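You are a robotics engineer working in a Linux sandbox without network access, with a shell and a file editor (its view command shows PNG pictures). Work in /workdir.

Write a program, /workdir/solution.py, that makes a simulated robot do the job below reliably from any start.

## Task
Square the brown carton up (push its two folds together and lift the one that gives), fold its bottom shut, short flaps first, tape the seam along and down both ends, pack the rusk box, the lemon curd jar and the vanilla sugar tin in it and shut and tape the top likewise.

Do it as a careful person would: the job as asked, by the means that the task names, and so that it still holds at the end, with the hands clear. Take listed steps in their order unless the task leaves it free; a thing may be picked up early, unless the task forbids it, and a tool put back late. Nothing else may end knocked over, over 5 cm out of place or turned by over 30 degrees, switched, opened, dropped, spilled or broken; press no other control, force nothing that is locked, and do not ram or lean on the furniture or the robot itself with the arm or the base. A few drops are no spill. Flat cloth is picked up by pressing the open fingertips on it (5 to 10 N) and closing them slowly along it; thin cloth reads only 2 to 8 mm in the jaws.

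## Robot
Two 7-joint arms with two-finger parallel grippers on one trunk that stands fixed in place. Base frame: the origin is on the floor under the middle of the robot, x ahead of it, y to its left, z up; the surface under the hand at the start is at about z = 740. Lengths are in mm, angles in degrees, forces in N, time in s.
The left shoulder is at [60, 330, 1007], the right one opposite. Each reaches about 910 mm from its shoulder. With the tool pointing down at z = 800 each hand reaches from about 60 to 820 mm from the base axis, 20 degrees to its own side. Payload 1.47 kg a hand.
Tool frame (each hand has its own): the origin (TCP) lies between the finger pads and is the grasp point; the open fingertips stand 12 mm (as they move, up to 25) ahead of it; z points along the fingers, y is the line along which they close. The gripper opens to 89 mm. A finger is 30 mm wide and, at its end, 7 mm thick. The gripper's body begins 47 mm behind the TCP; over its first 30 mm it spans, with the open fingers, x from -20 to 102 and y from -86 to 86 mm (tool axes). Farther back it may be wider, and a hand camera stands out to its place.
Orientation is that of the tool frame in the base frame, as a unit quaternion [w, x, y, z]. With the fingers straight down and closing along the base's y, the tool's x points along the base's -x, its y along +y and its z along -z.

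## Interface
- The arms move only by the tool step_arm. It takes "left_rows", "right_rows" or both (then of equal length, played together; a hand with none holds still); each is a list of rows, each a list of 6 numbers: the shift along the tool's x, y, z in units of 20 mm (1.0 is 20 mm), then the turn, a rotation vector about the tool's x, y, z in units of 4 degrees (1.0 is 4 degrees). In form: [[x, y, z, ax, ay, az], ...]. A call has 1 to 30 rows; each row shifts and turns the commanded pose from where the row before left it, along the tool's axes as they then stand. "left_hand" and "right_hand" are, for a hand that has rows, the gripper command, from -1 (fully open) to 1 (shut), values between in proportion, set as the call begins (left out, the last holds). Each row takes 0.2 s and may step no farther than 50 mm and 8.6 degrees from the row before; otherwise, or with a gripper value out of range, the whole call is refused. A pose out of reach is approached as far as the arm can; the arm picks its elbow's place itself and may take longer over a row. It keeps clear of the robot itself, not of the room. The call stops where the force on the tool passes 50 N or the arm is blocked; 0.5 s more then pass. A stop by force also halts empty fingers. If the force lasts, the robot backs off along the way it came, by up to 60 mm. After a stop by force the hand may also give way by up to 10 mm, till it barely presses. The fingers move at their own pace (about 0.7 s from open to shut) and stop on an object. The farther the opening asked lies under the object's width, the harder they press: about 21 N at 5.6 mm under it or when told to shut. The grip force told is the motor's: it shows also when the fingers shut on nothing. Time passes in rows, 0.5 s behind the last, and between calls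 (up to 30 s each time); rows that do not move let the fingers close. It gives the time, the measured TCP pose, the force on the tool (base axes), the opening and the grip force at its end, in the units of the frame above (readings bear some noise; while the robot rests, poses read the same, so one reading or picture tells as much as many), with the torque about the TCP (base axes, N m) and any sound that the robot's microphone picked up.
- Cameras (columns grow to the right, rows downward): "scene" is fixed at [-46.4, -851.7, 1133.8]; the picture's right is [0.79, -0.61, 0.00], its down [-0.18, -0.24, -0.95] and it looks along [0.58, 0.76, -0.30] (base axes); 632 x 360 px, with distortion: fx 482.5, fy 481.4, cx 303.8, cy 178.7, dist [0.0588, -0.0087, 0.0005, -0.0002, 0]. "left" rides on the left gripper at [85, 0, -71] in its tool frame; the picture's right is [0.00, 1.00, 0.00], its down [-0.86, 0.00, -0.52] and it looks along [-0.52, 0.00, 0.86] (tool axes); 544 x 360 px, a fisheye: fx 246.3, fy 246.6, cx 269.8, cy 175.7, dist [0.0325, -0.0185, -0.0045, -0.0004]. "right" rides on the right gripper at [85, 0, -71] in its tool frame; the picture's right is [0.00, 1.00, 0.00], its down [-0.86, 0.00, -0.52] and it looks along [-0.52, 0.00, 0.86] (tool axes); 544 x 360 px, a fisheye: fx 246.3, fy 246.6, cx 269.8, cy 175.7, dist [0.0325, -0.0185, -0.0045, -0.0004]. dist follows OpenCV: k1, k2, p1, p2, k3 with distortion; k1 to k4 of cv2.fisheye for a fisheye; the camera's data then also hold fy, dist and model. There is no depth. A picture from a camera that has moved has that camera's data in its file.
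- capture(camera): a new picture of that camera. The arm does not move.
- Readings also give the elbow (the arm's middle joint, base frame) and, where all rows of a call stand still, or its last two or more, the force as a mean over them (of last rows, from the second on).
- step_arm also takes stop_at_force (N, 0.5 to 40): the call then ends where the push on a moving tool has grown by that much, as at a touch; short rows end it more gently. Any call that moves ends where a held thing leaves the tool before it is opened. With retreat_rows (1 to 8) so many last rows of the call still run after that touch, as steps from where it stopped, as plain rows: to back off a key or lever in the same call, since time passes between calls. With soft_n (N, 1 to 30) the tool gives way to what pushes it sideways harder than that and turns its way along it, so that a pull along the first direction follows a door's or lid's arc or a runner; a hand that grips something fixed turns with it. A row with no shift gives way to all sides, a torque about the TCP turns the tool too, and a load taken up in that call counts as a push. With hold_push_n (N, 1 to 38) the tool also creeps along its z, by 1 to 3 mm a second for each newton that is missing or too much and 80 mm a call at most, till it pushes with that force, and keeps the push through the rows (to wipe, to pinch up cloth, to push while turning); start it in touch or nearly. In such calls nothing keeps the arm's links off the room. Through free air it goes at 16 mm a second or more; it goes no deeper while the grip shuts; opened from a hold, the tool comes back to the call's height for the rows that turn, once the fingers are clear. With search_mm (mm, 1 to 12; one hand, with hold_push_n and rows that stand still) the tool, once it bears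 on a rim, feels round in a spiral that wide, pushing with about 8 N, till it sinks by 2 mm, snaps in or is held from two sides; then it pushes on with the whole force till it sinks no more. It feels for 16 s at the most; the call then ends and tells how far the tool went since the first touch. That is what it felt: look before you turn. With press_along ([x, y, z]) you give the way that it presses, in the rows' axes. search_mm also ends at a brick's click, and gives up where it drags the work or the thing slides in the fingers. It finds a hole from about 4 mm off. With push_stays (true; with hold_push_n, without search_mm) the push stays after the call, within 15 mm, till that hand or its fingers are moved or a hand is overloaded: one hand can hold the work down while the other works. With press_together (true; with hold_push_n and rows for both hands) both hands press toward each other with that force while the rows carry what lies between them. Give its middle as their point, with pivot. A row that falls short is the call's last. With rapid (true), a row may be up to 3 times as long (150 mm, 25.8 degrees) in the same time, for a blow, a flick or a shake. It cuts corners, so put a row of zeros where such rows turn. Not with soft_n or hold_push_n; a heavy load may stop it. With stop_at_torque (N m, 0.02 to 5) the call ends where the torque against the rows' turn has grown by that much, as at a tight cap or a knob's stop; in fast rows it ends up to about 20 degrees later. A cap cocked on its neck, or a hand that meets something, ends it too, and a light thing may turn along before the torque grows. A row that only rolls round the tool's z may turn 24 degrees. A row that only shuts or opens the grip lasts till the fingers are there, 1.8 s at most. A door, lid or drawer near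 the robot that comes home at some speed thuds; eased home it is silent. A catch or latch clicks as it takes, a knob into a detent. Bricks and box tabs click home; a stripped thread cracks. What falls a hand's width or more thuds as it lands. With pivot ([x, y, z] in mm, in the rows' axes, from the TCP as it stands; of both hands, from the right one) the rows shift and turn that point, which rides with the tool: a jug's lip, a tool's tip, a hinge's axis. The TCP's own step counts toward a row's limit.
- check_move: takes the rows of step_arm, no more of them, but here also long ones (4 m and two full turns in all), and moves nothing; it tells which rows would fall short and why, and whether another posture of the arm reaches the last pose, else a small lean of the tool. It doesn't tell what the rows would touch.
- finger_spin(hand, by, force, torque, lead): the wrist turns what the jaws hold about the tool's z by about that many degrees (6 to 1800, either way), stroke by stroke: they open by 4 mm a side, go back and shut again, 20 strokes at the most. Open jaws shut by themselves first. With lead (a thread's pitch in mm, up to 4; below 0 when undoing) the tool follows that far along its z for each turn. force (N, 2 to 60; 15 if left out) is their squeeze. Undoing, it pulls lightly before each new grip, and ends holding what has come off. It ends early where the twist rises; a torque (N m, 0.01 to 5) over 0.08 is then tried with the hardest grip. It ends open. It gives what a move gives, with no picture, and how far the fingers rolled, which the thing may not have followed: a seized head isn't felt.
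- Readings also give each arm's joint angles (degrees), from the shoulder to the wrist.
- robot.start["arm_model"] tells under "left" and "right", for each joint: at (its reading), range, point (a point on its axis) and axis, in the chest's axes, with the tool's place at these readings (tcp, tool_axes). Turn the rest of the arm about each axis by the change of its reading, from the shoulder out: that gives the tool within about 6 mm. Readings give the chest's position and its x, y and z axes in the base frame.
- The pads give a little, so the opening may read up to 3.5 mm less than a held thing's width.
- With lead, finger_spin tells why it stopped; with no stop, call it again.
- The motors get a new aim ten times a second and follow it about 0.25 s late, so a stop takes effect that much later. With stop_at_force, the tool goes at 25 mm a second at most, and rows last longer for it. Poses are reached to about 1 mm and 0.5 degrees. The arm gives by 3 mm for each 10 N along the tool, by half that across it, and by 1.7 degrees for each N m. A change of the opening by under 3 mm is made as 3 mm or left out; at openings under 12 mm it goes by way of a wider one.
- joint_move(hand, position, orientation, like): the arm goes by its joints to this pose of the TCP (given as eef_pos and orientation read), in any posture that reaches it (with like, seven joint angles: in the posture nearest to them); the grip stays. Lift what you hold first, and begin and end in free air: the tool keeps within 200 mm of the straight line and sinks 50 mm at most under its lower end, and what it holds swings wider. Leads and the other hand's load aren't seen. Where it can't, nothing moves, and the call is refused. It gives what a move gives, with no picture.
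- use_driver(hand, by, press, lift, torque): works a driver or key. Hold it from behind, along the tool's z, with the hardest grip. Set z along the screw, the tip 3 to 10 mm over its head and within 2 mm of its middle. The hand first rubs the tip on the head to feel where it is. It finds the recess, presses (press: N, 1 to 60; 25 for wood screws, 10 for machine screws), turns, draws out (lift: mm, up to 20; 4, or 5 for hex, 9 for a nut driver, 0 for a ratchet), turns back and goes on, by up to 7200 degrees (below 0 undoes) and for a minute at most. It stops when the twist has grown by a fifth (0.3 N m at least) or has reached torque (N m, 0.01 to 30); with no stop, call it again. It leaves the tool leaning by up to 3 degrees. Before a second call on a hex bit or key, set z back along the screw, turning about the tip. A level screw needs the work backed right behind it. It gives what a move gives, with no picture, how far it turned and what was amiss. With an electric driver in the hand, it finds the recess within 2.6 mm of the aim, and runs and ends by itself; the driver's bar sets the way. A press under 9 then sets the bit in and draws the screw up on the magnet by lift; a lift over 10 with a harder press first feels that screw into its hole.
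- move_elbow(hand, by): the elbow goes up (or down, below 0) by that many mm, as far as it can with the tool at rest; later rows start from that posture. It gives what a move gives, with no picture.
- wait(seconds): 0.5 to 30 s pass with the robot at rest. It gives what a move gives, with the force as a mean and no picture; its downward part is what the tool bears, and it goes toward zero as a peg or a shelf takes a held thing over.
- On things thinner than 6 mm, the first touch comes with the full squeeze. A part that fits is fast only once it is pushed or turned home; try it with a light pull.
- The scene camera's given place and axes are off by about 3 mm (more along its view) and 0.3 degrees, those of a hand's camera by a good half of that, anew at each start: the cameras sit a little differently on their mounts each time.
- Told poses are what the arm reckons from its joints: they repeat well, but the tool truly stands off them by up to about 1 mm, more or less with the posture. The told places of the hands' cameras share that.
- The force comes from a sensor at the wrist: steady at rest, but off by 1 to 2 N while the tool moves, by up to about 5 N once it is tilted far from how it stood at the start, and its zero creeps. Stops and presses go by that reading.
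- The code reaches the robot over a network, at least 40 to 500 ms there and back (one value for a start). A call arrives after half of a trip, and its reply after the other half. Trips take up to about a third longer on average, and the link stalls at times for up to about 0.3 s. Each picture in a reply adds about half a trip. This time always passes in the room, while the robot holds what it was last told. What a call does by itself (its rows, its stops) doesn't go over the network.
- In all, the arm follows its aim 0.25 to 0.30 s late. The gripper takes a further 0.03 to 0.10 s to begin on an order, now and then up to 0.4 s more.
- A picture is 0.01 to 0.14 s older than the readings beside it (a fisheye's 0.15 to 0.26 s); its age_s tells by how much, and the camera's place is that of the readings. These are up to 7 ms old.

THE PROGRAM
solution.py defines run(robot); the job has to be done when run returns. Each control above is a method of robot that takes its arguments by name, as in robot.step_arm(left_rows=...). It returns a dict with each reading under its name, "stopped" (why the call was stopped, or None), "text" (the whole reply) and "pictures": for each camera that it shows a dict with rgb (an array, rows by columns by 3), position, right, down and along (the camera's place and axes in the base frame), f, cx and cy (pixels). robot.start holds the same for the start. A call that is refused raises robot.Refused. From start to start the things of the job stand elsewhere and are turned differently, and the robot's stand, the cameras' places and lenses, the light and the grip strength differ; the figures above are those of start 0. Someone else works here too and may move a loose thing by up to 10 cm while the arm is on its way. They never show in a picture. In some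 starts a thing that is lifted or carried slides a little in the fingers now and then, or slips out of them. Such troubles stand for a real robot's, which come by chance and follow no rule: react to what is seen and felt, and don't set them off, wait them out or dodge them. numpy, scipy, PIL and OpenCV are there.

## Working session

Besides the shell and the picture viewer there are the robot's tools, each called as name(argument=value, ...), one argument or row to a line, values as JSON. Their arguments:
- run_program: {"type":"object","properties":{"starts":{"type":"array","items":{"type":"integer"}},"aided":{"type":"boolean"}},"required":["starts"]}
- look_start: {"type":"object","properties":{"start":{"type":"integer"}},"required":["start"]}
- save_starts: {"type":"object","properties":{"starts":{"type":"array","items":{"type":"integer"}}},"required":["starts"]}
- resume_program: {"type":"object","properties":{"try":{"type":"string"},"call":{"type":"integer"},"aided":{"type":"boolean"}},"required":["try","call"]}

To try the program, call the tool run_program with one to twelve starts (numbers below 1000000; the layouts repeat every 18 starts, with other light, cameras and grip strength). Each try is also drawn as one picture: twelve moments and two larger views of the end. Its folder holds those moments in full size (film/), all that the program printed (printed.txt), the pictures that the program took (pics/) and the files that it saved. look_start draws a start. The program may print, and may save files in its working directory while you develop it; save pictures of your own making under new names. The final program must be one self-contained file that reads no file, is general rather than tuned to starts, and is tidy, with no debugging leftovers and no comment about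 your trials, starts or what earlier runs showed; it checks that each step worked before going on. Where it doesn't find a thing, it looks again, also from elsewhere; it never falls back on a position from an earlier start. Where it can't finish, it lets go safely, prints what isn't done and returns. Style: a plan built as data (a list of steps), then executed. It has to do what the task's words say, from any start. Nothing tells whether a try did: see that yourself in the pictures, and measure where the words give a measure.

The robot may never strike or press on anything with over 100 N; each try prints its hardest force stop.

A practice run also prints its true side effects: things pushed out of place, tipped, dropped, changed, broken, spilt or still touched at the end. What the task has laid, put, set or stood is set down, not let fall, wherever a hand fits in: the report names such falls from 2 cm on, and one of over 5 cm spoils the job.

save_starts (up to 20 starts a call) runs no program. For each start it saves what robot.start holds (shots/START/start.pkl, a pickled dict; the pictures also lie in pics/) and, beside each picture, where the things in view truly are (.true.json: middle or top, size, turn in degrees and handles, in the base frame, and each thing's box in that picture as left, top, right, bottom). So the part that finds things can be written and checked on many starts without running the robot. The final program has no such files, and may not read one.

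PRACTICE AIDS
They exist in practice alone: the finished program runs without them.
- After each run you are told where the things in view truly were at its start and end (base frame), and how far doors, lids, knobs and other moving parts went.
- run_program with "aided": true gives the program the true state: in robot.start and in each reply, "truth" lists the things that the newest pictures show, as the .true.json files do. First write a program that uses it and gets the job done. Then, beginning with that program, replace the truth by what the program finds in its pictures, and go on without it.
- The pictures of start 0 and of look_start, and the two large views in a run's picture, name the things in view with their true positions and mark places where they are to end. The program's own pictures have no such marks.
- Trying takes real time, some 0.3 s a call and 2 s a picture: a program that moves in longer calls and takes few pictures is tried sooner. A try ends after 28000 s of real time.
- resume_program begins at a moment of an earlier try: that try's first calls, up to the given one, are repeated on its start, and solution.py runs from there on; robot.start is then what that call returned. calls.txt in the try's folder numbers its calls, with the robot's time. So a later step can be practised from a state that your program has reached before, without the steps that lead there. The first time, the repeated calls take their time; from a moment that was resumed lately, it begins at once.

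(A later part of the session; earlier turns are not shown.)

```bash
cd /workdir; ls; wc -l src/*.py dev.py; cat runs/033_start0/printed.txt | head -150
```

```text
__pycache__
build.sh
cam.py
core.py
dev.py
devrig.py
job.py
kin.py
lay.py
montage.py
pics
runs
shots
solution.py
src
start0
tmp
viz.py
  132 src/a_base.py
  138 src/b_rig.py
    6 src/c_eyes.py
  324 src/d_job.py
   90 dev.py
  690 total
== step 0 (resume call 0) ('survey',)
  #1 t6 step26 r:[ 460 -550 1020] F[0.1 0. 0.1] w89 q[ 21 -6 -48 113 -5 72 -25] 
== step 1 (resume call 1) ('park_gun',)
  #3 t9 step10 r:[ 386 -532 918] F[ 0.2 -0.2 0.1] w89 q[ 18 -19 -48 138 -18 56 -19] 
  #5 t12 step9 r:[ 367 -544 829] F[-0.2 0. -0.3] w50 q[ 24 -8 -59 147 -11 38 -29] 
  #6 t13 step4 r:[ 368 -545 770] F[ 0.1 0. -0.1] w50 q[ 22 11 -54 148 20 27 -52] 
  #7 t14 step1 r:[ 368 -545 770] F[-0.7 0.8 0.8] w22 q[ 22 11 -54 148 20 27 -52] 
  #8 t20 step21 r:[ 648 -574 770] F[-0.3 -0.2 -1.9] w22 q[ 3 52 -35 82 33 57 -46] 
  #9 t22 step1 r:[ 648 -574 771] F[-0.4 0.1 0.3] w45 q[ 3 52 -35 83 33 56 -46] 
  #10 t23 step2 r:[ 648 -573 831] F[ 0.2 -0.1 0.5] w45 q[ 4 46 -37 81 30 62 -44] 
== step 2 (resume call 10) ('slide_flat',)
  #11 t27 step15 r:[ 430 -260 998] F[ 0. -0.4 0.2] w45 q[ 45 -22 -30 131 -12 69 21] 
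  #13 t34 step30 l:[ 396 -100 911] F[-0.2 0.3 0.4] w60 q[ 46 18 6 104 -2 59 109] r:[ 467 -356 902] F[ 0. -0.2 0.4] w60 q[ 61 -15 -63 135 -17 53 -81] 
  #14 t37 step9 l:[ 383 -148 790] F[ 0. 0.3 -0.1] w60 q[ 56 33 0 102 0 45 168] r:[ 475 -380 790] F[-0.1 0.2 -0.3] w60 q[ 111 -19 -120 138 -29 36 -98] 
  #15 t39 step6 l:[ 383 -150 772] F[-3.8 5.9 14.3] w61 q[ 56 35 0 102 1 42 168] r:[ 478 -380 772] F[-4.3 -1.1 21.5] w62 q[ 115 -23 -124 137 -35 35 -94] 
  #16 t44 step17 l:[ 451 -167 776] F[0. 0.5 1.9] w59 q[ 49 44 3 87 -2 48 143] r:[ 456 -415 773] F[ 0.3 -0.7 3.1] w52 q[ 111 -17 -126 142 -27 31 -83] stopped in row 17 (left hand): the held thing left the tool; the commanded pose is now the
  #17 t46 step2 l:[ 452 -167 773] F[ 0.9 -5.6 12.4] w61 q[ 49 44 3 86 -2 48 143] r:[ 456 -414 771] F[-0.6 -4.3 23.2] w63 q[ 112 -17 -127 142 -29 29 -81] 
  #18 t47 step4 l:[ 450 -159 801] F[-0.1 0.4 -0.1] w59 q[ 49 41 3 87 -2 53 143] r:[ 450 -410 801] F[-0.6 -0.1 0.1] w59 q[ 104 -9 -117 143 -15 33 -90] stopped in row 3 (left hand): the held thing left the tool; the commanded pose is now the 
  #19 t48 step2 l:[ 450 -160 820] F[-0.3 0.2 -0.1] w59 q[ 49 39 3 86 -2 55 143] r:[ 450 -410 821] F[0.1 0.2 0.2] w59 q[ 99 -3 -111 143 -4 36 -98] 
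  #20 t52 step15 r:[ 455 -280 999] F[ 0. -0.1 0.4] w59 q[ 104 47 -117 124 41 84 -28] 
== step 3 (resume call 20) ('square_up',)
  #22 t56 step18 l:[446 -68 764] F[0.2 0.3 1. ] w59 q[ 42 31 3 113 5 33 132] r:[ 454 -483 764] F[0.4 0. 0.3] w59 q[ 40 22 -54 142 16 22 -117] 
  #23 t60 step16 l:[450 -80 763] F[-6. 29.1 12. ] w62 q[ 43 33 2 108 4 36 132] r:[ 452 -478 767] F[ 0.9 -27.3 1.4] w59 q[ 43 22 -56 143 15 22 -114] 
  #24 t65 step24 l:[450 -79 764] F[ 0. 12.7 4.5] w60 q[ 43 32 3 110 4 34 132] r:[ 454 -472 802] F[ 0.8 -14.3 2.3] w59 q[ 51 16 -66 142 10 29 -112] 
  #25 t67 step10 l:[449 -76 763] F[-1.2 3.1 1.5] w59 q[ 43 32 3 110 4 34 132] r:[ 453 -469 815] F[ 0.5 -3.6 0.3] w59 q[ 54 12 -70 142 6 32 -111] stopped in row 4 (left hand): the held thing left the tool; the commanded pose is now the 
  #26 t69 step8 l:[448 -76 764] F[0.4 4.4 1.4] w59 q[ 43 32 3 111 5 33 132] r:[ 454 -459 833] F[ 0.1 -5.3 0.7] w59 q[ 57 5 -73 140 1 37 -108] 
  #27 t76 step30 l:[446 -76 764] F[-0.3 0.9 0.1] w59 q[ 42 31 3 112 6 32 131] r:[ 453 -419 877] F[ 0.2 -0.6 0.4] w59 q[ 54 -12 -66 138 -15 48 -92] 
  #28 t80 step16 l:[447 -77 764] F[-0.7 3.3 1. ] w59 q[ 43 32 3 111 5 33 132] r:[ 453 -473 796] F[ 0.1 -4.1 1.7] w59 q[ 41 17 -60 138 26 36 -130] 
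  #29 t83 step11 r:[ 454 -510 840] F[-1.6 1.8 -1.2] w59 q[ -15 44 -39 97 54 109 -162] 
  #30 t84 step5 r:[ 454 -480 809] F[-1.4 1.7 -0.4] w59 q[ -12 44 -37 103 55 103 -164] 
  #31 t91 step30 l:[447 -72 772] F[-0.5 -0.1 -0.5] w59 q[ 32 28 13 119 18 22 118] r:[ 451 -346 909] F[-0.3 0.2 -0.2] w59 q[ 23 -9 -33 136 16 56 -111] 
  #32 t92 step3 l:[446 -72 772] F[-0.5 -0.2 -0.4] w59 q[ 31 28 14 120 19 21 116] r:[ 452 -334 911] F[-0.9 -0.1 -0.2] w59 q[ 23 -11 -29 138 10 54 -103] 
  #33 t95 step11 l:[444 48 971] F[-0.4 0.2 -0.5] w59 q[ 21 -6 9 126 21 52 110] 
  #34 t102 step30 r:[ 449 -222 882] F[ 0.2 0. -0.2] w59 q[ 29 -6 -13 138 -1 47 -75] 
  #35 t106 step18 r:[ 451 -311 911] F[-0.5 0.1 0.5] w59 q[ 27 -12 -27 138 2 52 -92] 
  #36 t108 step7 r:[ 451 -311 932] F[ 0. -0.1 -0.2] w59 q[ 27 -14 -26 136 1 56 -90] 
== step 4 (resume call 36) ('stand_on_top_flaps',)
  #37 t112 step15 r:[ 435 -213 1068] F[-0.3 0.2 0. ] w59 q[ 18 -17 -1 118 0 79 16] 
   TRUE tube [448.0, -207.0, 742.0] -89.0 0 bBf=0 btf=0 bw=162 fBf=0 ftf=0 lBf=0 ltf=0 lw=18 rBf=0
   off prior [ 4.  -1.1  0. ] 0.0
  #39 t120 step30 l:[442 -34 928] F[-0.9 0.2 -2.6] w45 q[ 157 -38 -116 153 -6 -57 -95] r:[ 448 -373 931] F[-1.3 2. -0.4] w45 q[ 49 -72 -90 154 -3 33 -153] 
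  #40 t121 step3 l:[442 -37 857] F[-0.9 -0.1 -2.6] w45 q[ 164 -59 -126 148 -13 -66 -115] r:[ 448 -378 858] F[-1.6 2.3 -0.6] w45 q[ 53 -82 -106 150 -18 32 -158] 
  #41 t122 step4 l:[442 -62 858] F[-0.7 -0.2 -2.4] w45 q[ 166 -62 -122 145 -8 -65 -119] r:[ 448 -353 858] F[-1.7 2.5 -0.5] w45 q[ 54 -82 -107 154 -19 27 -158] 
  #42 t124 step6 l:[443 -70 858] F[-0.9 -0.2 -2.5] w45 q[ 167 -62 -122 144 -7 -65 -120] r:[ 448 -346 858] F[-1.4 2.4 -0.5] w45 q[ 55 -82 -108 155 -20 25 -158] 
TROUBLE the carton is not between the hands
   TRUE [448.0, -207.0, 742.0] -89.0 0 bBf=0 btf=0 bw=162 fBf=0 ftf=0 lBf=0 ltf=0 lw=18 rBf=0 rtf=-0 rw=18
   TRUE [448.0, -207.0, 742.0] -89.0 0 bBf=0 btf=0 bw=162 fBf=0 ftf=0 lBf=0 ltf=0 lw=18 rBf=0 rtf=-0 rw=18
   TRUE [448.0, -207.0, 742.0] -89.0 0 bBf=0 btf=0 bw=162 fBf=0 lBf=0 ltf=0 lw=18 rBf=0 rtf=-0 rw=18
```

```bash
cd /workdir; cat src/a_base.py src/b_rig.py src/c_eyes.py
```

```text
"""Squares up a flat carton, shuts and tapes its bottom, packs it, shuts and tapes its top.

Lengths are in mm, angles in degrees, poses are 4 x 4 matrices in the base frame.
A carton frame has x (called u) along the seam to the robot's right, y (v) away from the robot, z up.
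The gun frame lies in the roller's middle, x out of the nose, y to the tape roll, z out of the open side.
"""
import itertools
import re

import cv2
import numpy as np
from scipy import ndimage, optimize
from scipy.spatial.transform import Rotation

X, Y, Z = np.eye(3)
HANDS = ('left', 'right')
SIDE = {'left': -1, 'right': 1}
SHOULDER = {'left': np.array([60., 330., 1007.]), 'right': np.array([60., -330., 1007.])}
TABLE = 740.

HALF_U, HALF_V, CARD = 110., 75., 3.3
END, FACE = HALF_U + CARD, HALF_V + CARD
SHORT_HINGE, LONG_HINGE, FLAP = 45., 50., 76.
ON_FLAPS, ON_BOTTOM = LONG_HINGE + FLAP, LONG_HINGE + CARD

ROLLER, GUN_LEVEL, HANDLE_WIDTH = 12., TABLE + 29.5, 22.
HANDLE = np.array([-196., 33., 0.])
HUB = np.array([-106., 58.5, 0.])
TAPE_LEG = 48.
GIVE = 0.55


class Trouble(Exception):
    """A step did not come out as it should."""


# ---------------------------------------------------------------- poses

inv = np.linalg.inv


def sin(degrees):
    return np.sin(np.radians(degrees))


def cos(degrees):
    return np.cos(np.radians(degrees))


def unit(v):
    return np.asarray(v, float) / np.linalg.norm(v)


def wrap(degrees, period=360.):
    return (degrees + period / 2) % period - period / 2


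def bearing(v):
    return float(np.degrees(np.arctan2(v[1], v[0])))


def toward(degrees):
    return np.array([cos(degrees), sin(degrees), 0.])


def shift(*d):
    T = np.eye(4)
    T[:3, 3] = d if len(d) == 3 else d[0]
    return T


def turn(axis, degrees):
    T = np.eye(4)
    T[:3, :3] = Rotation.from_rotvec(unit(axis) * np.radians(degrees)).as_matrix()
    return T


def frame(x, y, z, yaw):
    return shift(x, y, z) @ turn(Z, yaw)


def yaw_of(T):
    return bearing(T[:3, 0])


def at(T, *p):
    return np.asarray(p if len(p) == 3 else p[0], float) @ T[:3, :3].T + T[:3, 3]


def pose(p, z, x):
    z = unit(z)
    x = unit(x - z * (x @ z))
    T = shift(p)
    T[:3, :3] = np.column_stack([x, np.cross(z, x), z])
    return T


def downward(p, heading, lean=0., lean_to=0.):
    """A tool that points down, its x at the given heading, its body leaning to the bearing lean_to."""
    return shift(p) @ turn(toward(lean_to + 90), lean) @ pose(np.zeros(3), -Z, toward(heading))


def gap(A, B):
    angle = np.degrees(Rotation.from_matrix(A[:3, :3].T @ B[:3, :3]).magnitude())
    return np.linalg.norm(B[:3, 3] - A[:3, 3]), angle


def between(A, B, s):
    T = shift(A[:3, 3] + s * (B[:3, 3] - A[:3, 3]))
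    step = Rotation.from_matrix(A[:3, :3].T @ B[:3, :3]).as_rotvec()
    T[:3, :3] = A[:3, :3] @ Rotation.from_rotvec(s * step).as_matrix()
    return T


def raised(T, by):
    return shift(0, 0, by) @ T


def steps(a, b, size):
    """Values from just after a to b, no farther apart than size."""
    return np.linspace(a, b, int(np.ceil(abs(b - a) / size)) + 1)[1:]


def tip_length(width):
    return float(np.interp(width, [0, 20, 45, 67, 80, 89], [24.6, 25, 23.7, 20, 16, 12.4]))


def touching(T, point, where):
    """T moved so that the given point of the tool lies at where."""
    return shift(np.asarray(where, float) - at(T, point)) @ T


# ---------------------------------------------------------------- the robot

class Rig:
    """Moves the hands along poses and keeps track of what they were last told."""

    def __init__(self, robot):
        self.robot = robot
        self.reading = robot.start
        self.aim = {hand: self.tool(hand) for hand in HANDS}

    def tool(self, hand):
        w, x, y, z = self.reading[hand + '_orientation']
        T = shift(self.reading[hand + '_eef_pos'])
        T[:3, :3] = Rotation.from_quat([x, y, z, w]).as_matrix()
        return T

    def force(self, hand):
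        return np.array(self.reading[hand + '_force'])

    def torque(self, hand):
        return np.array(self.reading[hand + '_ft_torque'])

    def width(self, hand):
        return self.reading[hand + '_width']

    def joints(self, hand):
        return np.array(self.reading[hand + '_joint angles'])

    def picture(self, camera):
        return self.robot.capture(camera=camera)['pictures'][camera]

    def call(self, **arguments):
        self.reading = self.robot.step_arm(**arguments)

    @staticmethod
    def rows(start, path):
        rows = []
        for T in path:
            step, start = inv(start) @ T, T
            spin = Rotation.from_matrix(step[:3, :3]).as_rotvec(degrees=True)
            rows.append([float(n) for n in (*(step[:3, 3] / 20), *(spin / 4))])
        return rows

    def play(self, paths, grips, **options):
        """Runs the paths, a pose a row. Tells whether they ended early at a touch."""
        count, done, restarts = len(next(iter(paths.values()))), 0, 0
        while done < count:
            arguments = dict(options)
            for hand, path in paths.items():
                part = path[done:done + 30]
                arguments[hand + '_rows'] = self.rows(self.aim[hand], part)
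                self.aim[hand] = part[-1]
                if hand in grips:
                    arguments[hand + '_hand'] = float(np.clip(1 - grips[hand] / 44.4, -1, 1))
            self.call(**arguments)
            why = self.reading['stopped']
            if why:
                self.aim = {hand: self.tool(hand) for hand in HANDS}
                if 'left the tool' in why and restarts < 8:
                    restarts += 1
                    done = self.rejoin(paths, done, why)
                    continue
                if 'stop_at_force' in options and 'left the tool' not in why:
                    return True
                raise Trouble(why)
            for hand in paths:
                way, angle = gap(self.aim[hand], self.tool(hand))
                if (way > 5 + 0.8 * np.linalg.norm(self.force(hand))
                        or angle > 3 + 3 * np.linalg.norm(self.torque(hand))):
                    self.aim[hand] = self.tool(hand)
                    raise Trouble(f'the {hand} hand fell short by {way:.0f} mm and {angle:.0f} degrees')
            done += 30
        return False

    def rejoin(self, paths, done, why):
        """The row to go on from after a call ended because the fingers came free of something."""
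        count = len(next(iter(paths.values())))
        told = re.search(r'row (\d+)', why)
        row = min(done + (int(told.group(1)) if told else 30), count - 1)

        def distance(k):
            return sum(way + 3 * angle for way, angle in (gap(self.aim[h], paths[h][k]) for h in paths))
        return min(range(max(done, row - 4), row + 1), key=distance)

    def move(self, left=None, right=None, speed=35., swing=7., rest=0, grips=None, **options):
        """Moves each hand to a pose or through a list of poses, by at most speed mm and swing degrees a row."""
        ways = {hand: [self.aim[hand]] + (goal if isinstance(goal, list) else [goal])
                for hand, goal in zip(HANDS, (left, right)) if goal is not None}
        longest = max(len(way) for way in ways.values())
        paths = {hand: [] for hand in ways}
        for way in ways.values():
            way += [way[-1]] * (longest - len(way))
        for k in range(longest - 1):
            gaps = [gap(way[k], way[k + 1]) for way in ways.values()]
            count = max(1, int(np.ceil(max(max(d / speed, a / swing) for d, a in gaps) - 1e-6)))
            for hand, way in ways.items():
                paths[hand] += [between(way[k], way[k + 1], (i + 1) / count) for i in range(count)]
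        for path in paths.values():
            path += [path[-1]] * rest
        return self.play(paths, grips or {}, **options)

    def grip(self, **widths):
        self.move(**{hand: self.aim[hand] for hand in widths}, grips=widths)

    def settle(self, *hands):
        """Takes hands that touch nothing as being where they were told to be."""
        for hand in hands:
            self.aim[hand] = self.tool(hand)

    def route(self, hand, goal, height):
        """Poses that lead up, across at the given height and to above the goal, sparing the wrist's last joint."""
        def split(T):
            axis = np.cross(-Z, T[:3, 2])
            tilt = axis / (np.linalg.norm(axis) + 1e-9) * np.arccos(np.clip(-T[2, 2], -1, 1))
            heading = bearing(Rotation.from_rotvec(-tilt).apply(T[:3, 0]))
            outward = bearing(at(T, 0, 0, -200) - SHOULDER[hand])
            return tilt, outward, wrap(heading - outward)

        start = self.aim[hand]
        (tilt0, out0, twist0), (tilt1, out1, twist1) = split(start), split(goal)
        read = -SIDE[hand] * self.joints(hand)[6]
        twist0 = read + wrap(twist0 - read)
        p0, p1 = (np.array([*T[:2, 3], max(T[2, 3], height)]) for T in (start, goal))
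        poses = [shift(p0 - start[:3, 3]) @ start]
        for s in np.linspace(0, 1, 7)[1:]:
            heading = out0 + twist0 + s * (wrap(out1 - out0) + twist1 - twist0)
            T = downward(p0 + s * (p1 - p0), heading)
            T[:3, :3] = Rotation.from_rotvec(tilt0 + s * (tilt1 - tilt0)).as_matrix() @ T[:3, :3]
            poses.append(T)
        return poses + [goal]

    def travel(self, height, left=None, right=None, grips=None, speed=45.):
        goals = {hand: goal for hand, goal in zip(HANDS, (left, right)) if goal is not None}
        self.move(**{hand: self.route(hand, goal, height) for hand, goal in goals.items()},
                  speed=speed, swing=8.4, grips=grips)
        self.settle(*goals)


# ---------------------------------------------------------------- seeing
GOODS = ('rusk box', 'lemon curd jar', 'vanilla sugar tin')
class Eyes:
    def __init__(self, rig):
        self.rig = rig
```

```bash
cd /workdir; cat src/d_job.py; cat dev.py; cat solution.py; cat build.sh
```

```text
# ---------------------------------------------------------------- the job

WORK_YAW = -97.
SHUT_TIP = np.array([[a * x, b * y, z] for x, y, z in ((15, 6, 24.6), (8, 12.5, 17))
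                     for a in (1, -1) for b in (1, -1)])
CARRY_GRIP = pose(HANDLE, [sin(47), 0, -cos(47)], X)
DRAG_GRIP = pose(HANDLE, -Z, X)


def on_flap(tool, hinge, outward, angle, radius, off=0., inside=False):
    """The shut fingertips, turned like tool, on a flap that is folded in by angle; in the carton's frame."""
    along = Z * cos(angle) - outward * sin(angle)
    normal = (outward * cos(angle) + Z * sin(angle)) * (-1 if inside else 1)
    tip = np.array([0, 0, tip_length(0)])
    depth = -(((SHUT_TIP - tip) @ tool[:3, :3].T) @ normal).min()
    return touching(tool, tip, hinge + radius * along + normal * (depth + off + (0 if inside else CARD)))


class Job:
    def __init__(self, robot):
        self.rig = Rig(robot)
        self.eyes = Eyes(self.rig)
        self.flat = self.box = self.gun = self.gun_home = self.spot = self.in_hand = None
        self.goods = {}

    # ---- looking round

    def survey(self):
        self.flat = self.eyes.flat_carton()
        self.gun_home = self.gun = self.eyes.gun()
        self.goods = {name: self.eyes.good(name) for name in GOODS}
        x = float(np.clip(self.flat[0, 3] - 80, 425, 440))
        self.spot = np.array([x, self.clear_of_goods(x, WORK_YAW, END + 112, -150.)])

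    def clear_of_goods(self, x, yaw, distance, most):
        """The y, at most the given one, of a carton's middle that has all goods that far off its left."""
        u = toward(yaw)
        return min([most] + [(T[:2, 3] @ u[:2] + distance - x * u[0]) / u[1] for T in self.goods.values()])

    def rest_pose(self, hand):
        return downward([340, -SIDE[hand] * 330 + SIDE[hand] * (130 if hand == 'left' else 60), 1030], SIDE[hand] * 20)

    # ---- the tape gun

    def drag_gun(self, *way):
        rig = self.rig
        self.gun = self.eyes.gun(self.gun)
        grip = self.gun @ DRAG_GRIP
        rig.travel(900, right=raised(grip, 60), grips={'right': 50})
        rig.move(right=grip, speed=15)
        rig.grip(right=0)
        if abs(rig.width('right') - HANDLE_WIDTH) > 4:
            raise Trouble('the fingers missed the handle of the tape gun')
        rig.move(right=[raised(T @ DRAG_GRIP, 1) for T in way], speed=15, swing=3)
        self.gun = way[-1]
        rig.grip(right=45)
        rig.move(right=raised(rig.aim['right'], 60))

    def parking(self):
        hub = at(self.gun_home, HUB)
        return frame(735, hub[1] - 25, GUN_LEVEL, 5) @ shift(-HUB)

    def park_gun(self):
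        self.drag_gun(shift(10, -20, 0) @ self.gun, self.parking())

    def return_gun(self):
        self.drag_gun(shift(10, -20, 0) @ self.gun_home, self.gun_home)

    def pick_gun(self):
        rig = self.rig
        self.gun = self.eyes.gun(self.gun)
        grip = self.gun @ CARRY_GRIP
        rig.travel(880, right=raised(grip, 14), grips={'right': 44})
        rig.move(right=raised(grip, -9), speed=2, stop_at_force=4)
        rig.grip(right=0)
        if abs(rig.width('right') - HANDLE_WIDTH) > 4:
            raise Trouble('the fingers missed the handle of the tape gun')
        self.in_hand = inv(self.gun) @ rig.tool('right')
        rig.move(right=raised(self.gun, 35) @ self.in_hand, speed=8)

    def put_gun_down(self):
        rig = self.rig
        self.gun = self.parking()
        rig.move(right=[self.gun_over(self.gun, 80), self.gun_over(self.gun, 45), raised(self.gun, 25) @ self.in_hand],
                 speed=22, swing=5)
        rig.move(right=raised(self.gun, -1) @ self.in_hand, speed=5, rest=1)
        rig.grip(right=44)
        rig.move(right=raised(rig.aim['right'], 70))
        self.in_hand = None

    def gun_over(self, G, dip):
        """The hand that holds the gun nose down by dip, a little above where it lies at G."""
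        return raised(G, 40) @ shift(-1.7 * dip, 0, 0) @ turn(Y, dip) @ self.in_hand

    # ---- squaring up

    def slide_flat(self):
        rig = self.rig
        goal = frame(450, self.clear_of_goods(450, -90, HALF_U + 150, min(-130., self.flat[1, 3] - 15)), TABLE, -90)
        for _ in range(3):
            self.flat = self.eyes.flat_carton(self.flat)
            way, angle = gap(self.flat, goal)
            if way < 18 and angle < 6:
                return

            def hands(carton, height):
                return {hand: carton @ pose([u, 0, height + tip_length(60)], -Z, -X)
                        for hand, u in (('left', -45), ('right', 205))}
            rig.travel(880, **hands(self.flat, 30), grips={'left': 60, 'right': 60})
            rig.move(**hands(self.flat, 2), speed=6, rest=1)
            aside = shift(0, -25, 0)
            stations = [hands(T, 2) for T in (aside @ self.flat, aside @ goal, goal)]
            rig.move(**{hand: [s[hand] for s in stations] for hand in HANDS}, speed=10, swing=2)
            rig.move(**hands(goal, 60), speed=15)
            self.flat = goal
        raise Trouble('the flat carton does not slide to where there is room')

    def square_up(self):
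        rig, C = self.rig, self.flat
        tip = tip_length(60)

        def stop(u, lean):
            return C @ shift(u, 0, 1 + 30 * sin(lean) + max(0, lean - 6) / 2) @ turn(Y, -lean) @ pose([-15, 0, tip], -Z, -X)

        def lifter(u, z, overhang):
            return C @ shift(u, 0, z) @ turn(Y, -overhang) @ pose([15, 0, tip - 10], -Z, -X)

        def presser(u, z, lean):
            return C @ shift(u, 0, z) @ turn(Y, lean) @ pose([0, 0, tip], -Z, -X)

        def fold(angle):
            return HALF_U + 2 * HALF_V * cos(angle) + CARD * sin(angle), CARD + 2 + 2 * HALF_V * sin(angle)

        def backing(angle, push=0.):
            return stop(-HALF_U + push - CARD * sin(angle), np.interp(angle, [50, 82], [6, 18]))

        def opening(angle):
            share = np.interp(angle, [9, 16, 30], [1, 0.55, 0.12])
            u, z = fold(angle)
            return backing(angle, 20 * share), lifter(u - 12 * share, z, np.interp(angle, [10, 40], [12, 0]))

        def overfolding(angle):
            push = np.interp(angle, [22, 32, 60, 72, 82, 100, 130], [-8, 3, 1.5, 2, 6, 6, 3])
            lean = np.interp(angle, [30, 62, 82, 100], [60, 50, 15, 0])
            way = np.interp(angle, [60, 82], [angle / 2, 90])
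            return presser(HALF_U + 1.5 + 2 * HALF_V * cos(angle) - push * cos(way),
                           CARD + 2.5 + 2 * HALF_V * sin(angle) - push * sin(way), lean)

        def both(pairs, **how):
            rig.move([pair[0] for pair in pairs], [pair[1] for pair in pairs], **how)

        rig.travel(860, stop(-118, 6), lifter(268, 11, 12), grips={'left': 60, 'right': 60}, speed=30)
        rig.move(stop(-HALF_U + 20, 6), lifter(260 - 12, 11, 12), speed=2, rest=1)
        both([opening(a) for a in steps(2, 16, 1.8)], speed=2)
        both([opening(a) for a in steps(16, 30, 3.5)], speed=8, rest=2)
        if np.linalg.norm(rig.force('right')) > 15:
            raise Trouble('the carton did not open')
        both([opening(a) for a in steps(30, 82, 6)] + [(backing(a, 2.5), lifter(*fold(a), 0)) for a in steps(82, 15, 5)],
             speed=10)
        rig.move(right=[lifter(290, 80, 0), presser(290, 90, 60)])
        rig.move(right=overfolding(20), speed=10)
        both([(backing(a, 2.5), overfolding(a)) for a in steps(20, 84, 4)], speed=8, rest=1)
        rig.move(left=[stop(-122, 18), raised(stop(-135, 18), 60), raised(stop(-230, 18), 200)], speed=25)
        rig.move(right=[overfolding(a) for a in (*steps(84, 136, 4), *steps(136, 92, 4))], speed=9)
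        rig.move(right=raised(rig.aim['right'], 20), speed=3)
        self.box = C @ shift(0, 0, FACE)

    # ---- turning the carton over

    def roll(self, state, goal, contact, wrist):
        """Takes the carton between both hands and sets it down at goal, rolled a quarter turn away from the robot."""
        rig = self.rig
        self.box = start = self.eyes.box(self.box, state)
        corners = box_corners(state)

        def hands(carton, off):
            poses = {}
            for hand, side in SIDE.items():
                T = pose(np.zeros(3), [-side * cos(38), 0, -sin(38)], Z)
                T = touching(T, [15, 0, tip_length(45)], [side * (END + off), 0, 0])
                poses[hand] = carton @ shift(0, *contact) @ turn(X, wrist) @ T
            return poses

        def rolled(s):
            T = between(start, goal @ turn(X, -90), s)
            return raised(T, TABLE + 10 - at(T, corners)[:, 2].min())

        rig.travel(start[2, 3] + corners[:, 2].max() + 30, **hands(start, 30), grips={'left': 45, 'right': 45})
        rig.move(**hands(start, 4), speed=8)
        rig.move(**hands(start, -3.5), speed=2, rest=2)
        self.check_squeeze(start)
        path = [hands(rolled(s), -3.5) for s in np.linspace(0, 1, 16)]
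        rig.move(**{hand: [p[hand] for p in path] for hand in HANDS}, speed=16, swing=6)
        self.check_squeeze(goal)
        end = goal @ turn(X, -90)
        rig.move(**hands(raised(end, -0.5), -3.5), speed=4, rest=1)
        rig.move(**hands(end, 30), speed=8)
        self.box = goal

    def check_squeeze(self, carton):
        if (self.rig.force('right') - self.rig.force('left')) @ carton[:3, 0] < 4:
            raise Trouble('the carton is not between the hands')

    def stand_on_top_flaps(self):
        self.roll('tube', frame(*self.spot, TABLE + ON_FLAPS, WORK_YAW), (0, 38), 62)

    def lay_on_side(self):
        self.roll('taped bottom up', frame(470, self.spot[1] - 10, TABLE + FACE, -85), (-38, 0), 28)

    def stand_on_bottom(self):
        self.roll('taped on side', frame(*self.spot, TABLE + ON_BOTTOM, WORK_YAW), (-24, 38), 62)

    # ---- flaps

    def fold_short_flaps(self, state, peak):
        rig = self.rig
        self.box = F = self.eyes.box(self.box, state)

        def tips(angles, off=0.):
            return {hand: [F @ on_flap(downward(np.zeros(3), 90 - 90 * side, np.interp(a, [110, 150], [15, 6]), 90 - 90 * side),
                                       np.array([side * HALF_U, 0, SHORT_HINGE]), side * X, a,
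                                       np.interp(a, [110, 165], [52, 42]), off) for a in angles]
                    for hand, side in SIDE.items()}
        start = tips([0], 14)
        rig.travel(F[2, 3] + ON_FLAPS + 45, start['left'][0], start['right'][0], grips={'left': 0, 'right': 0})
        rig.move(**tips([0, *steps(0, peak, 8), *steps(peak, 55, 10)]), speed=9)
        rig.move(**{hand: F @ shift(side * 45, 0, 80) @ inv(F) @ rig.aim[hand] for hand, side in SIDE.items()}, speed=20)

    def long_flap_tip(self, hand, angle, radius, off=0., u=-40., lean=30.):
        side = SIDE[hand]
        return self.box @ on_flap(downward(np.zeros(3), 0, lean, 90 * side), np.array([u, side * HALF_V, LONG_HINGE]),
                                  side * Y, angle, radius, off)

    def fold_long_flaps(self, state, opened):
        rig = self.rig
        self.box = F = self.eyes.box(self.box, state)
        clear = F[2, 3] + ON_FLAPS + 40

        def fork(height):
            T = downward(np.zeros(3), 90, 12, 90)
            return F @ touching(T, [15, 0, tip_length(89)], [0, 42, SHORT_HINGE + height])

        def near(angle, off=0.):
            return self.long_flap_tip('left', angle, np.interp(angle, [40, 90], [60, 42]), off)

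        def far(angle, off=0.):
            return self.long_flap_tip('right', angle, np.interp(angle, [40, 90], [60, 42]), off, 45,
                                      np.interp(angle, [0, 70], [12, 28]))
        rig.travel(clear, near(opened, 22), fork(50), grips={'left': 0, 'right': 89})
        rig.move(right=fork(-6), speed=6, rest=1)
        rig.move(left=[near(a) for a in (opened, *steps(opened, 90, 8))] + [near(90, -6)], speed=9, rest=1)
        rig.move(right=fork(30), speed=10)
        rig.travel(clear, right=far(opened, 25), grips={'right': 0})
        rig.move(right=[far(a) for a in (opened, *steps(opened, 90, 8))], speed=9)
        rig.move(left=[near(90, -1), self.holder(-3, -1, -40), self.holder(-3, -7, -40)], speed=6, rest=1)
        rig.move(right=F @ shift(30, 30, 70) @ inv(F) @ rig.aim['right'], speed=12)

    def holder(self, v, height, u, lean=25.):
        """The left fingertips' edge on the shut flaps."""
        T = downward(np.zeros(3), 0, lean, -90)
        return self.box @ touching(T, [0, 6, tip_length(0)], [u, v, ON_BOTTOM + height])

    def splay_long_flaps(self):
        rig = self.rig
        self.box = F = self.eyes.box(self.box, 'open')

        def tips(angles, off=0.):
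            return {hand: [F @ on_flap(downward(np.zeros(3), 0, np.interp(a, [-40, 0], [0, 12]), 90 * side),
                                       np.array([0, side * HALF_V, LONG_HINGE]), side * Y, a, 56, off, inside=True)
                           for a in angles] for hand, side in SIDE.items()}
        start = tips([0], 8)
        rig.travel(F[2, 3] + ON_FLAPS + 40, start['left'][0], start['right'][0], grips={'left': 0, 'right': 0})
        rig.move(**tips([0, *steps(0, -97, 8), *steps(-97, -40, 10)]), speed=9)
        rig.move(**{hand: raised(rig.aim[hand], 50) for hand in HANDS}, speed=20)

    # ---- taping

    def roller(self, u, height, tilt, v=0.):
        """The hand that holds the roller at u and that high above the shut flaps, the handle tilted ahead."""
        return self.box @ pose([u, v, ON_BOTTOM + height], Y, -Z * cos(tilt) - X * sin(tilt)) @ self.in_hand

    def tape(self, state):
        rig = self.rig
        self.box = F = self.eyes.box(self.box, state)
        rig.move(left=[self.holder(-3, -1, -40), self.holder(-3, -1, 30), self.holder(-3, -7, 30)], speed=8)
        self.pick_gun()
        wall, top = END + ROLLER, ROLLER
        rig.move(right=[self.gun_over(self.gun, 45), self.gun_over(self.gun, 80), self.roller(170, 40, 10, 65),
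                        self.roller(-wall - 45, 40, 10, 65), self.roller(-wall - 40, 10, 10)], speed=24, swing=5)
        rig.move(left=self.holder(-3, -7, 30), right=self.roller(-wall - 14, -TAPE_LEG, 10), speed=12, rest=2)
        rig.settle('right')
        free = rig.force('right')

        def press(place, direction, wanted):
            """Feels for the offset along direction at which the roller bears on the carton with that force."""
            offset = place.pop()
            for _ in range(12):
                rig.move(right=F @ shift(offset * direction) @ inv(F) @ self.roller(*place), speed=3, rest=2)
                felt = -(rig.force('right') - free) @ (F[:3, :3] @ direction)
                if abs(felt - wanted) < 1.2:
                    return offset
                offset += float(np.clip((wanted - felt) * 0.9, -4, 4))
            raise Trouble('the roller does not find the carton')

        start = -wall + press([-wall, -TAPE_LEG, 10, 0., -2.], X, 4.5)
        rig.move(right=[self.roller(start, -2, 10), self.roller(start + 2, 4, 10), self.roller(start + 6, 7, 10),
                        self.roller(start + 25, 7, 10)], speed=4)
        level = top - press([start + 25, top, 10, 0., 5.], -Z, 8)
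        rig.move(left=[self.holder(-3, 2, 30), self.holder(-62, 2, 10, 32), self.holder(-62, -8, 10, 32)], speed=10)
        rig.move(right=[self.roller(20, level, 25), self.roller(END - 10, level - 2, 52)], speed=7, swing=3)
        finish = wall - 5
        rig.move(right=[self.roller(END - 3, level - 2, 52), self.roller(finish - 3, 3, 52), self.roller(finish, -4, 52),
                        self.roller(finish, -12, 52)], speed=3)
        finish = wall - press([wall, -12, 52, 0., 5.], -X, 4.5)
        rig.move(right=self.roller(finish, -TAPE_LEG, 52), speed=4, rest=2)
        self.finish = finish


def box_corners(state):
    low, high = {'tube': (-ON_FLAPS, ON_FLAPS), 'taped bottom up': (-ON_FLAPS, ON_BOTTOM),
                 'taped on side': (-ON_FLAPS, ON_BOTTOM)}[state]
    lying = state != 'taped bottom up'
    return np.array([[u, h, w] if lying else [u, w, h]
                     for u in (-END, END) for w in (-FACE, FACE) for h in (low, high)])
"""dev wrapper: builds job.py from src/, truth-driven eyes, logging, resume at step boundaries"""
import sys,os,pickle,json,time,importlib.util
sys.path.insert(0,'/workdir')
import numpy as np
import job as J
from job import *
np.set_printoptions(precision=1,suppress=True,linewidth=200)
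def tdict(t):
    if isinstance(t,dict): t=t.get('things',t)
    return {x['name'].replace('brown carton ',''):x for x in (t or [])}
def brief(T):
    c=T.get('brown carton')
    return (f"{c['centre']} {c['yaw']} {c['tilt']} " if c else '')+' '.join(f"{''.join(w[0] for w in k.split()) if 'bottom' not in k else k[0]+'Bf'}={x['now']:.0f}" for k,x in sorted(T.items()) if 'now' in x)
class Counter:
    def __init__(s,robot): s.r=robot;s.n=0;s.start=robot.start;s.Refused=robot.Refused;s.last=None;s.moved=0;s.shots=[];s.tag=''
    def __getattr__(s,k):
        f=getattr(s.r,k)
        def g(**a):
            r=f(**a);s.n+=1;s.last=r
            if k=='capture':
                s.shots.append(dict(n=s.n,tag=s.tag,cam=a['camera'],pic=r['pictures'][a['camera']],truth=r.get('truth')))
                pickle.dump(s.shots[-1],open(f'shot_{s.n:03d}.pkl','wb'))
            elif k!='check_move':
                s.moved=s.n
                hs=[h for h in HANDS if h+'_rows' in a or a.get('hand')==h]
                print(f"  #{s.n} t{r['clock']:.0f} {k[:4]}{len(a.get(hs[0]+'_rows',[])) if hs else ''}",*[f"{h[0]}:{np.array(r[h+'_eef_pos']).round().astype(int)} F{np.array(r[h+'_force'])} w{r[h+'_width']:.0f} q{np.array(r[h+'_joint angles']).round().astype(int)}".replace('  ',' ').replace('  ',' ') for h in hs],(r['stopped'] or '')[:90],*[l for l in r['text'].split('\n') if 'sound' in l.lower()])
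            return r
        return g
class TrueEyes(J.Eyes):
    def __init__(s,rig): s.rig=rig
    def T(s,cams=('right',),need=None):
        out={}
        for c in cams:
            s.rig.picture(c);out.update(tdict(s.rig.robot.last.get('truth')))
            if need and need in out: break
        return out
    def view(s,hand,point,heading,height,clear=0):
        cam=np.array(point,float)+height*Z+0.27*height*toward(heading)
        s.rig.travel(clear,**{hand:downward(cam-85*toward(heading)-71*Z,heading)})
    def flat_carton(s,prior=None):
        if prior is None: c=tdict(s.rig.robot.start['truth'])['brown carton']
        else:
            s.rig.robot.tag='flat';s.view('right',at(prior,75,0,0),0,330,900);c=s.T()['brown carton']
        return frame(*c['centre'][:2],TABLE,c['yaw'])
    def gun(s,prior=None):
        if prior is None:
            c=tdict(s.rig.robot.start['truth']).get('red tape gun')
            if c is None: s.view('right',[450,-550,TABLE],0,350,1000);c=s.T()['red tape gun']
        else:
            s.rig.robot.tag='gun';s.view('right',at(prior,-150,45,0),yaw_of(prior),220,s.rig.aim['right'][2,3]);c=s.T()['red tape gun']
        return frame(*c['centre'][:2],GUN_LEVEL,c['yaw'])@shift(141.5,-50.5,0)
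    def good(s,name,prior=None,hand=None):
        if prior is None: c=tdict(s.rig.robot.start['truth'])[name]
        else:
            s.rig.robot.tag='good '+name;c=s.T((hand,))[name]
        return frame(*c['centre'][:2],TABLE+10,c['yaw'])
    def box(s,prior,state):
        s.rig.robot.tag='box '+state
        s.view('right',at(prior,10,0,60),yaw_of(prior)+90,260,prior[2,3]+175)
        T=s.T(('right','scene','left'),'brown carton');print('   TRUE',state,brief(T))
        c=T['brown carton'];yaw=yaw_of(prior)+wrap(c['yaw']-yaw_of(prior),180)
        F=frame(*c['centre'][:2],prior[2,3],yaw)
        if 45<c['tilt']<135: F=min((F@shift(0,d,0) for d in (76.6,-76.6)),key=lambda A:gap(A,prior)[0])
        print('   off prior',at(inv(prior),F[:3,3]),round(yaw-yaw_of(prior),1));return F
def session(robot,plan,resume=None,eyes=TrueEyes):
    """plan: list of (method name,args...) or callables; resume=(run, step index)"""
    R=Counter(robot);job=J.Job(R)
    if eyes: job.eyes=eyes(job.rig)
    first=0;saved={}
    if resume:
        saved=pickle.load(open(f'/workdir/runs/{resume[0]}/states.pkl','rb'));first=resume[1]
        saved={k:v for k,v in saved.items() if k<=first}
        n,aim,state=pickle.loads(saved[first]);R.n=R.moved=n;job.rig.aim=aim;job.__dict__.update(state)
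    for i,st in enumerate(plan):
        if i<first: continue
        saved[i]=pickle.dumps((R.moved,job.rig.aim,{k:v for k,v in job.__dict__.items() if k not in('rig','eyes')}))
        pickle.dump(saved,open('states.pkl','wb'))
        print(f'== step {i} (resume call {R.moved})',st if not callable(st) else st.__name__)
        try:
            st(job) if callable(st) else getattr(job,st[0])(*st[1:])
        except Trouble as e:
            print('TROUBLE',e)
            R.tag='trouble'
            for c in('scene','left','right'): job.rig.picture(c);print('   TRUE',brief(tdict(R.last.get('truth'))))
            return
    saved[len(plan)]=pickle.dumps((R.moved,job.rig.aim,{k:v for k,v in job.__dict__.items() if k not in('rig','eyes')}))
    pickle.dump(saved,open('states.pkl','wb'));print(f'== end {len(plan)} (resume call {R.moved})')
def peek(job,cams=('scene',)):
    job.rig.robot.tag='peek'
    for c in cams: job.rig.picture(c);print('   TRUE',brief(tdict(job.rig.robot.last.get('truth'))))
import sys; sys.path.insert(0,'/workdir')
from dev import *
PLAN=[('survey',),('park_gun',),('slide_flat',),('square_up',),('stand_on_top_flaps',),('fold_short_flaps','bottom up',140),('fold_long_flaps','bottom short',0),('tape','bottom shut')]
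def run(robot): session(robot,PLAN)
#!/bin/sh
cd /workdir && cat src/[a-z]_*.py > job.py && python -c "import job"
```

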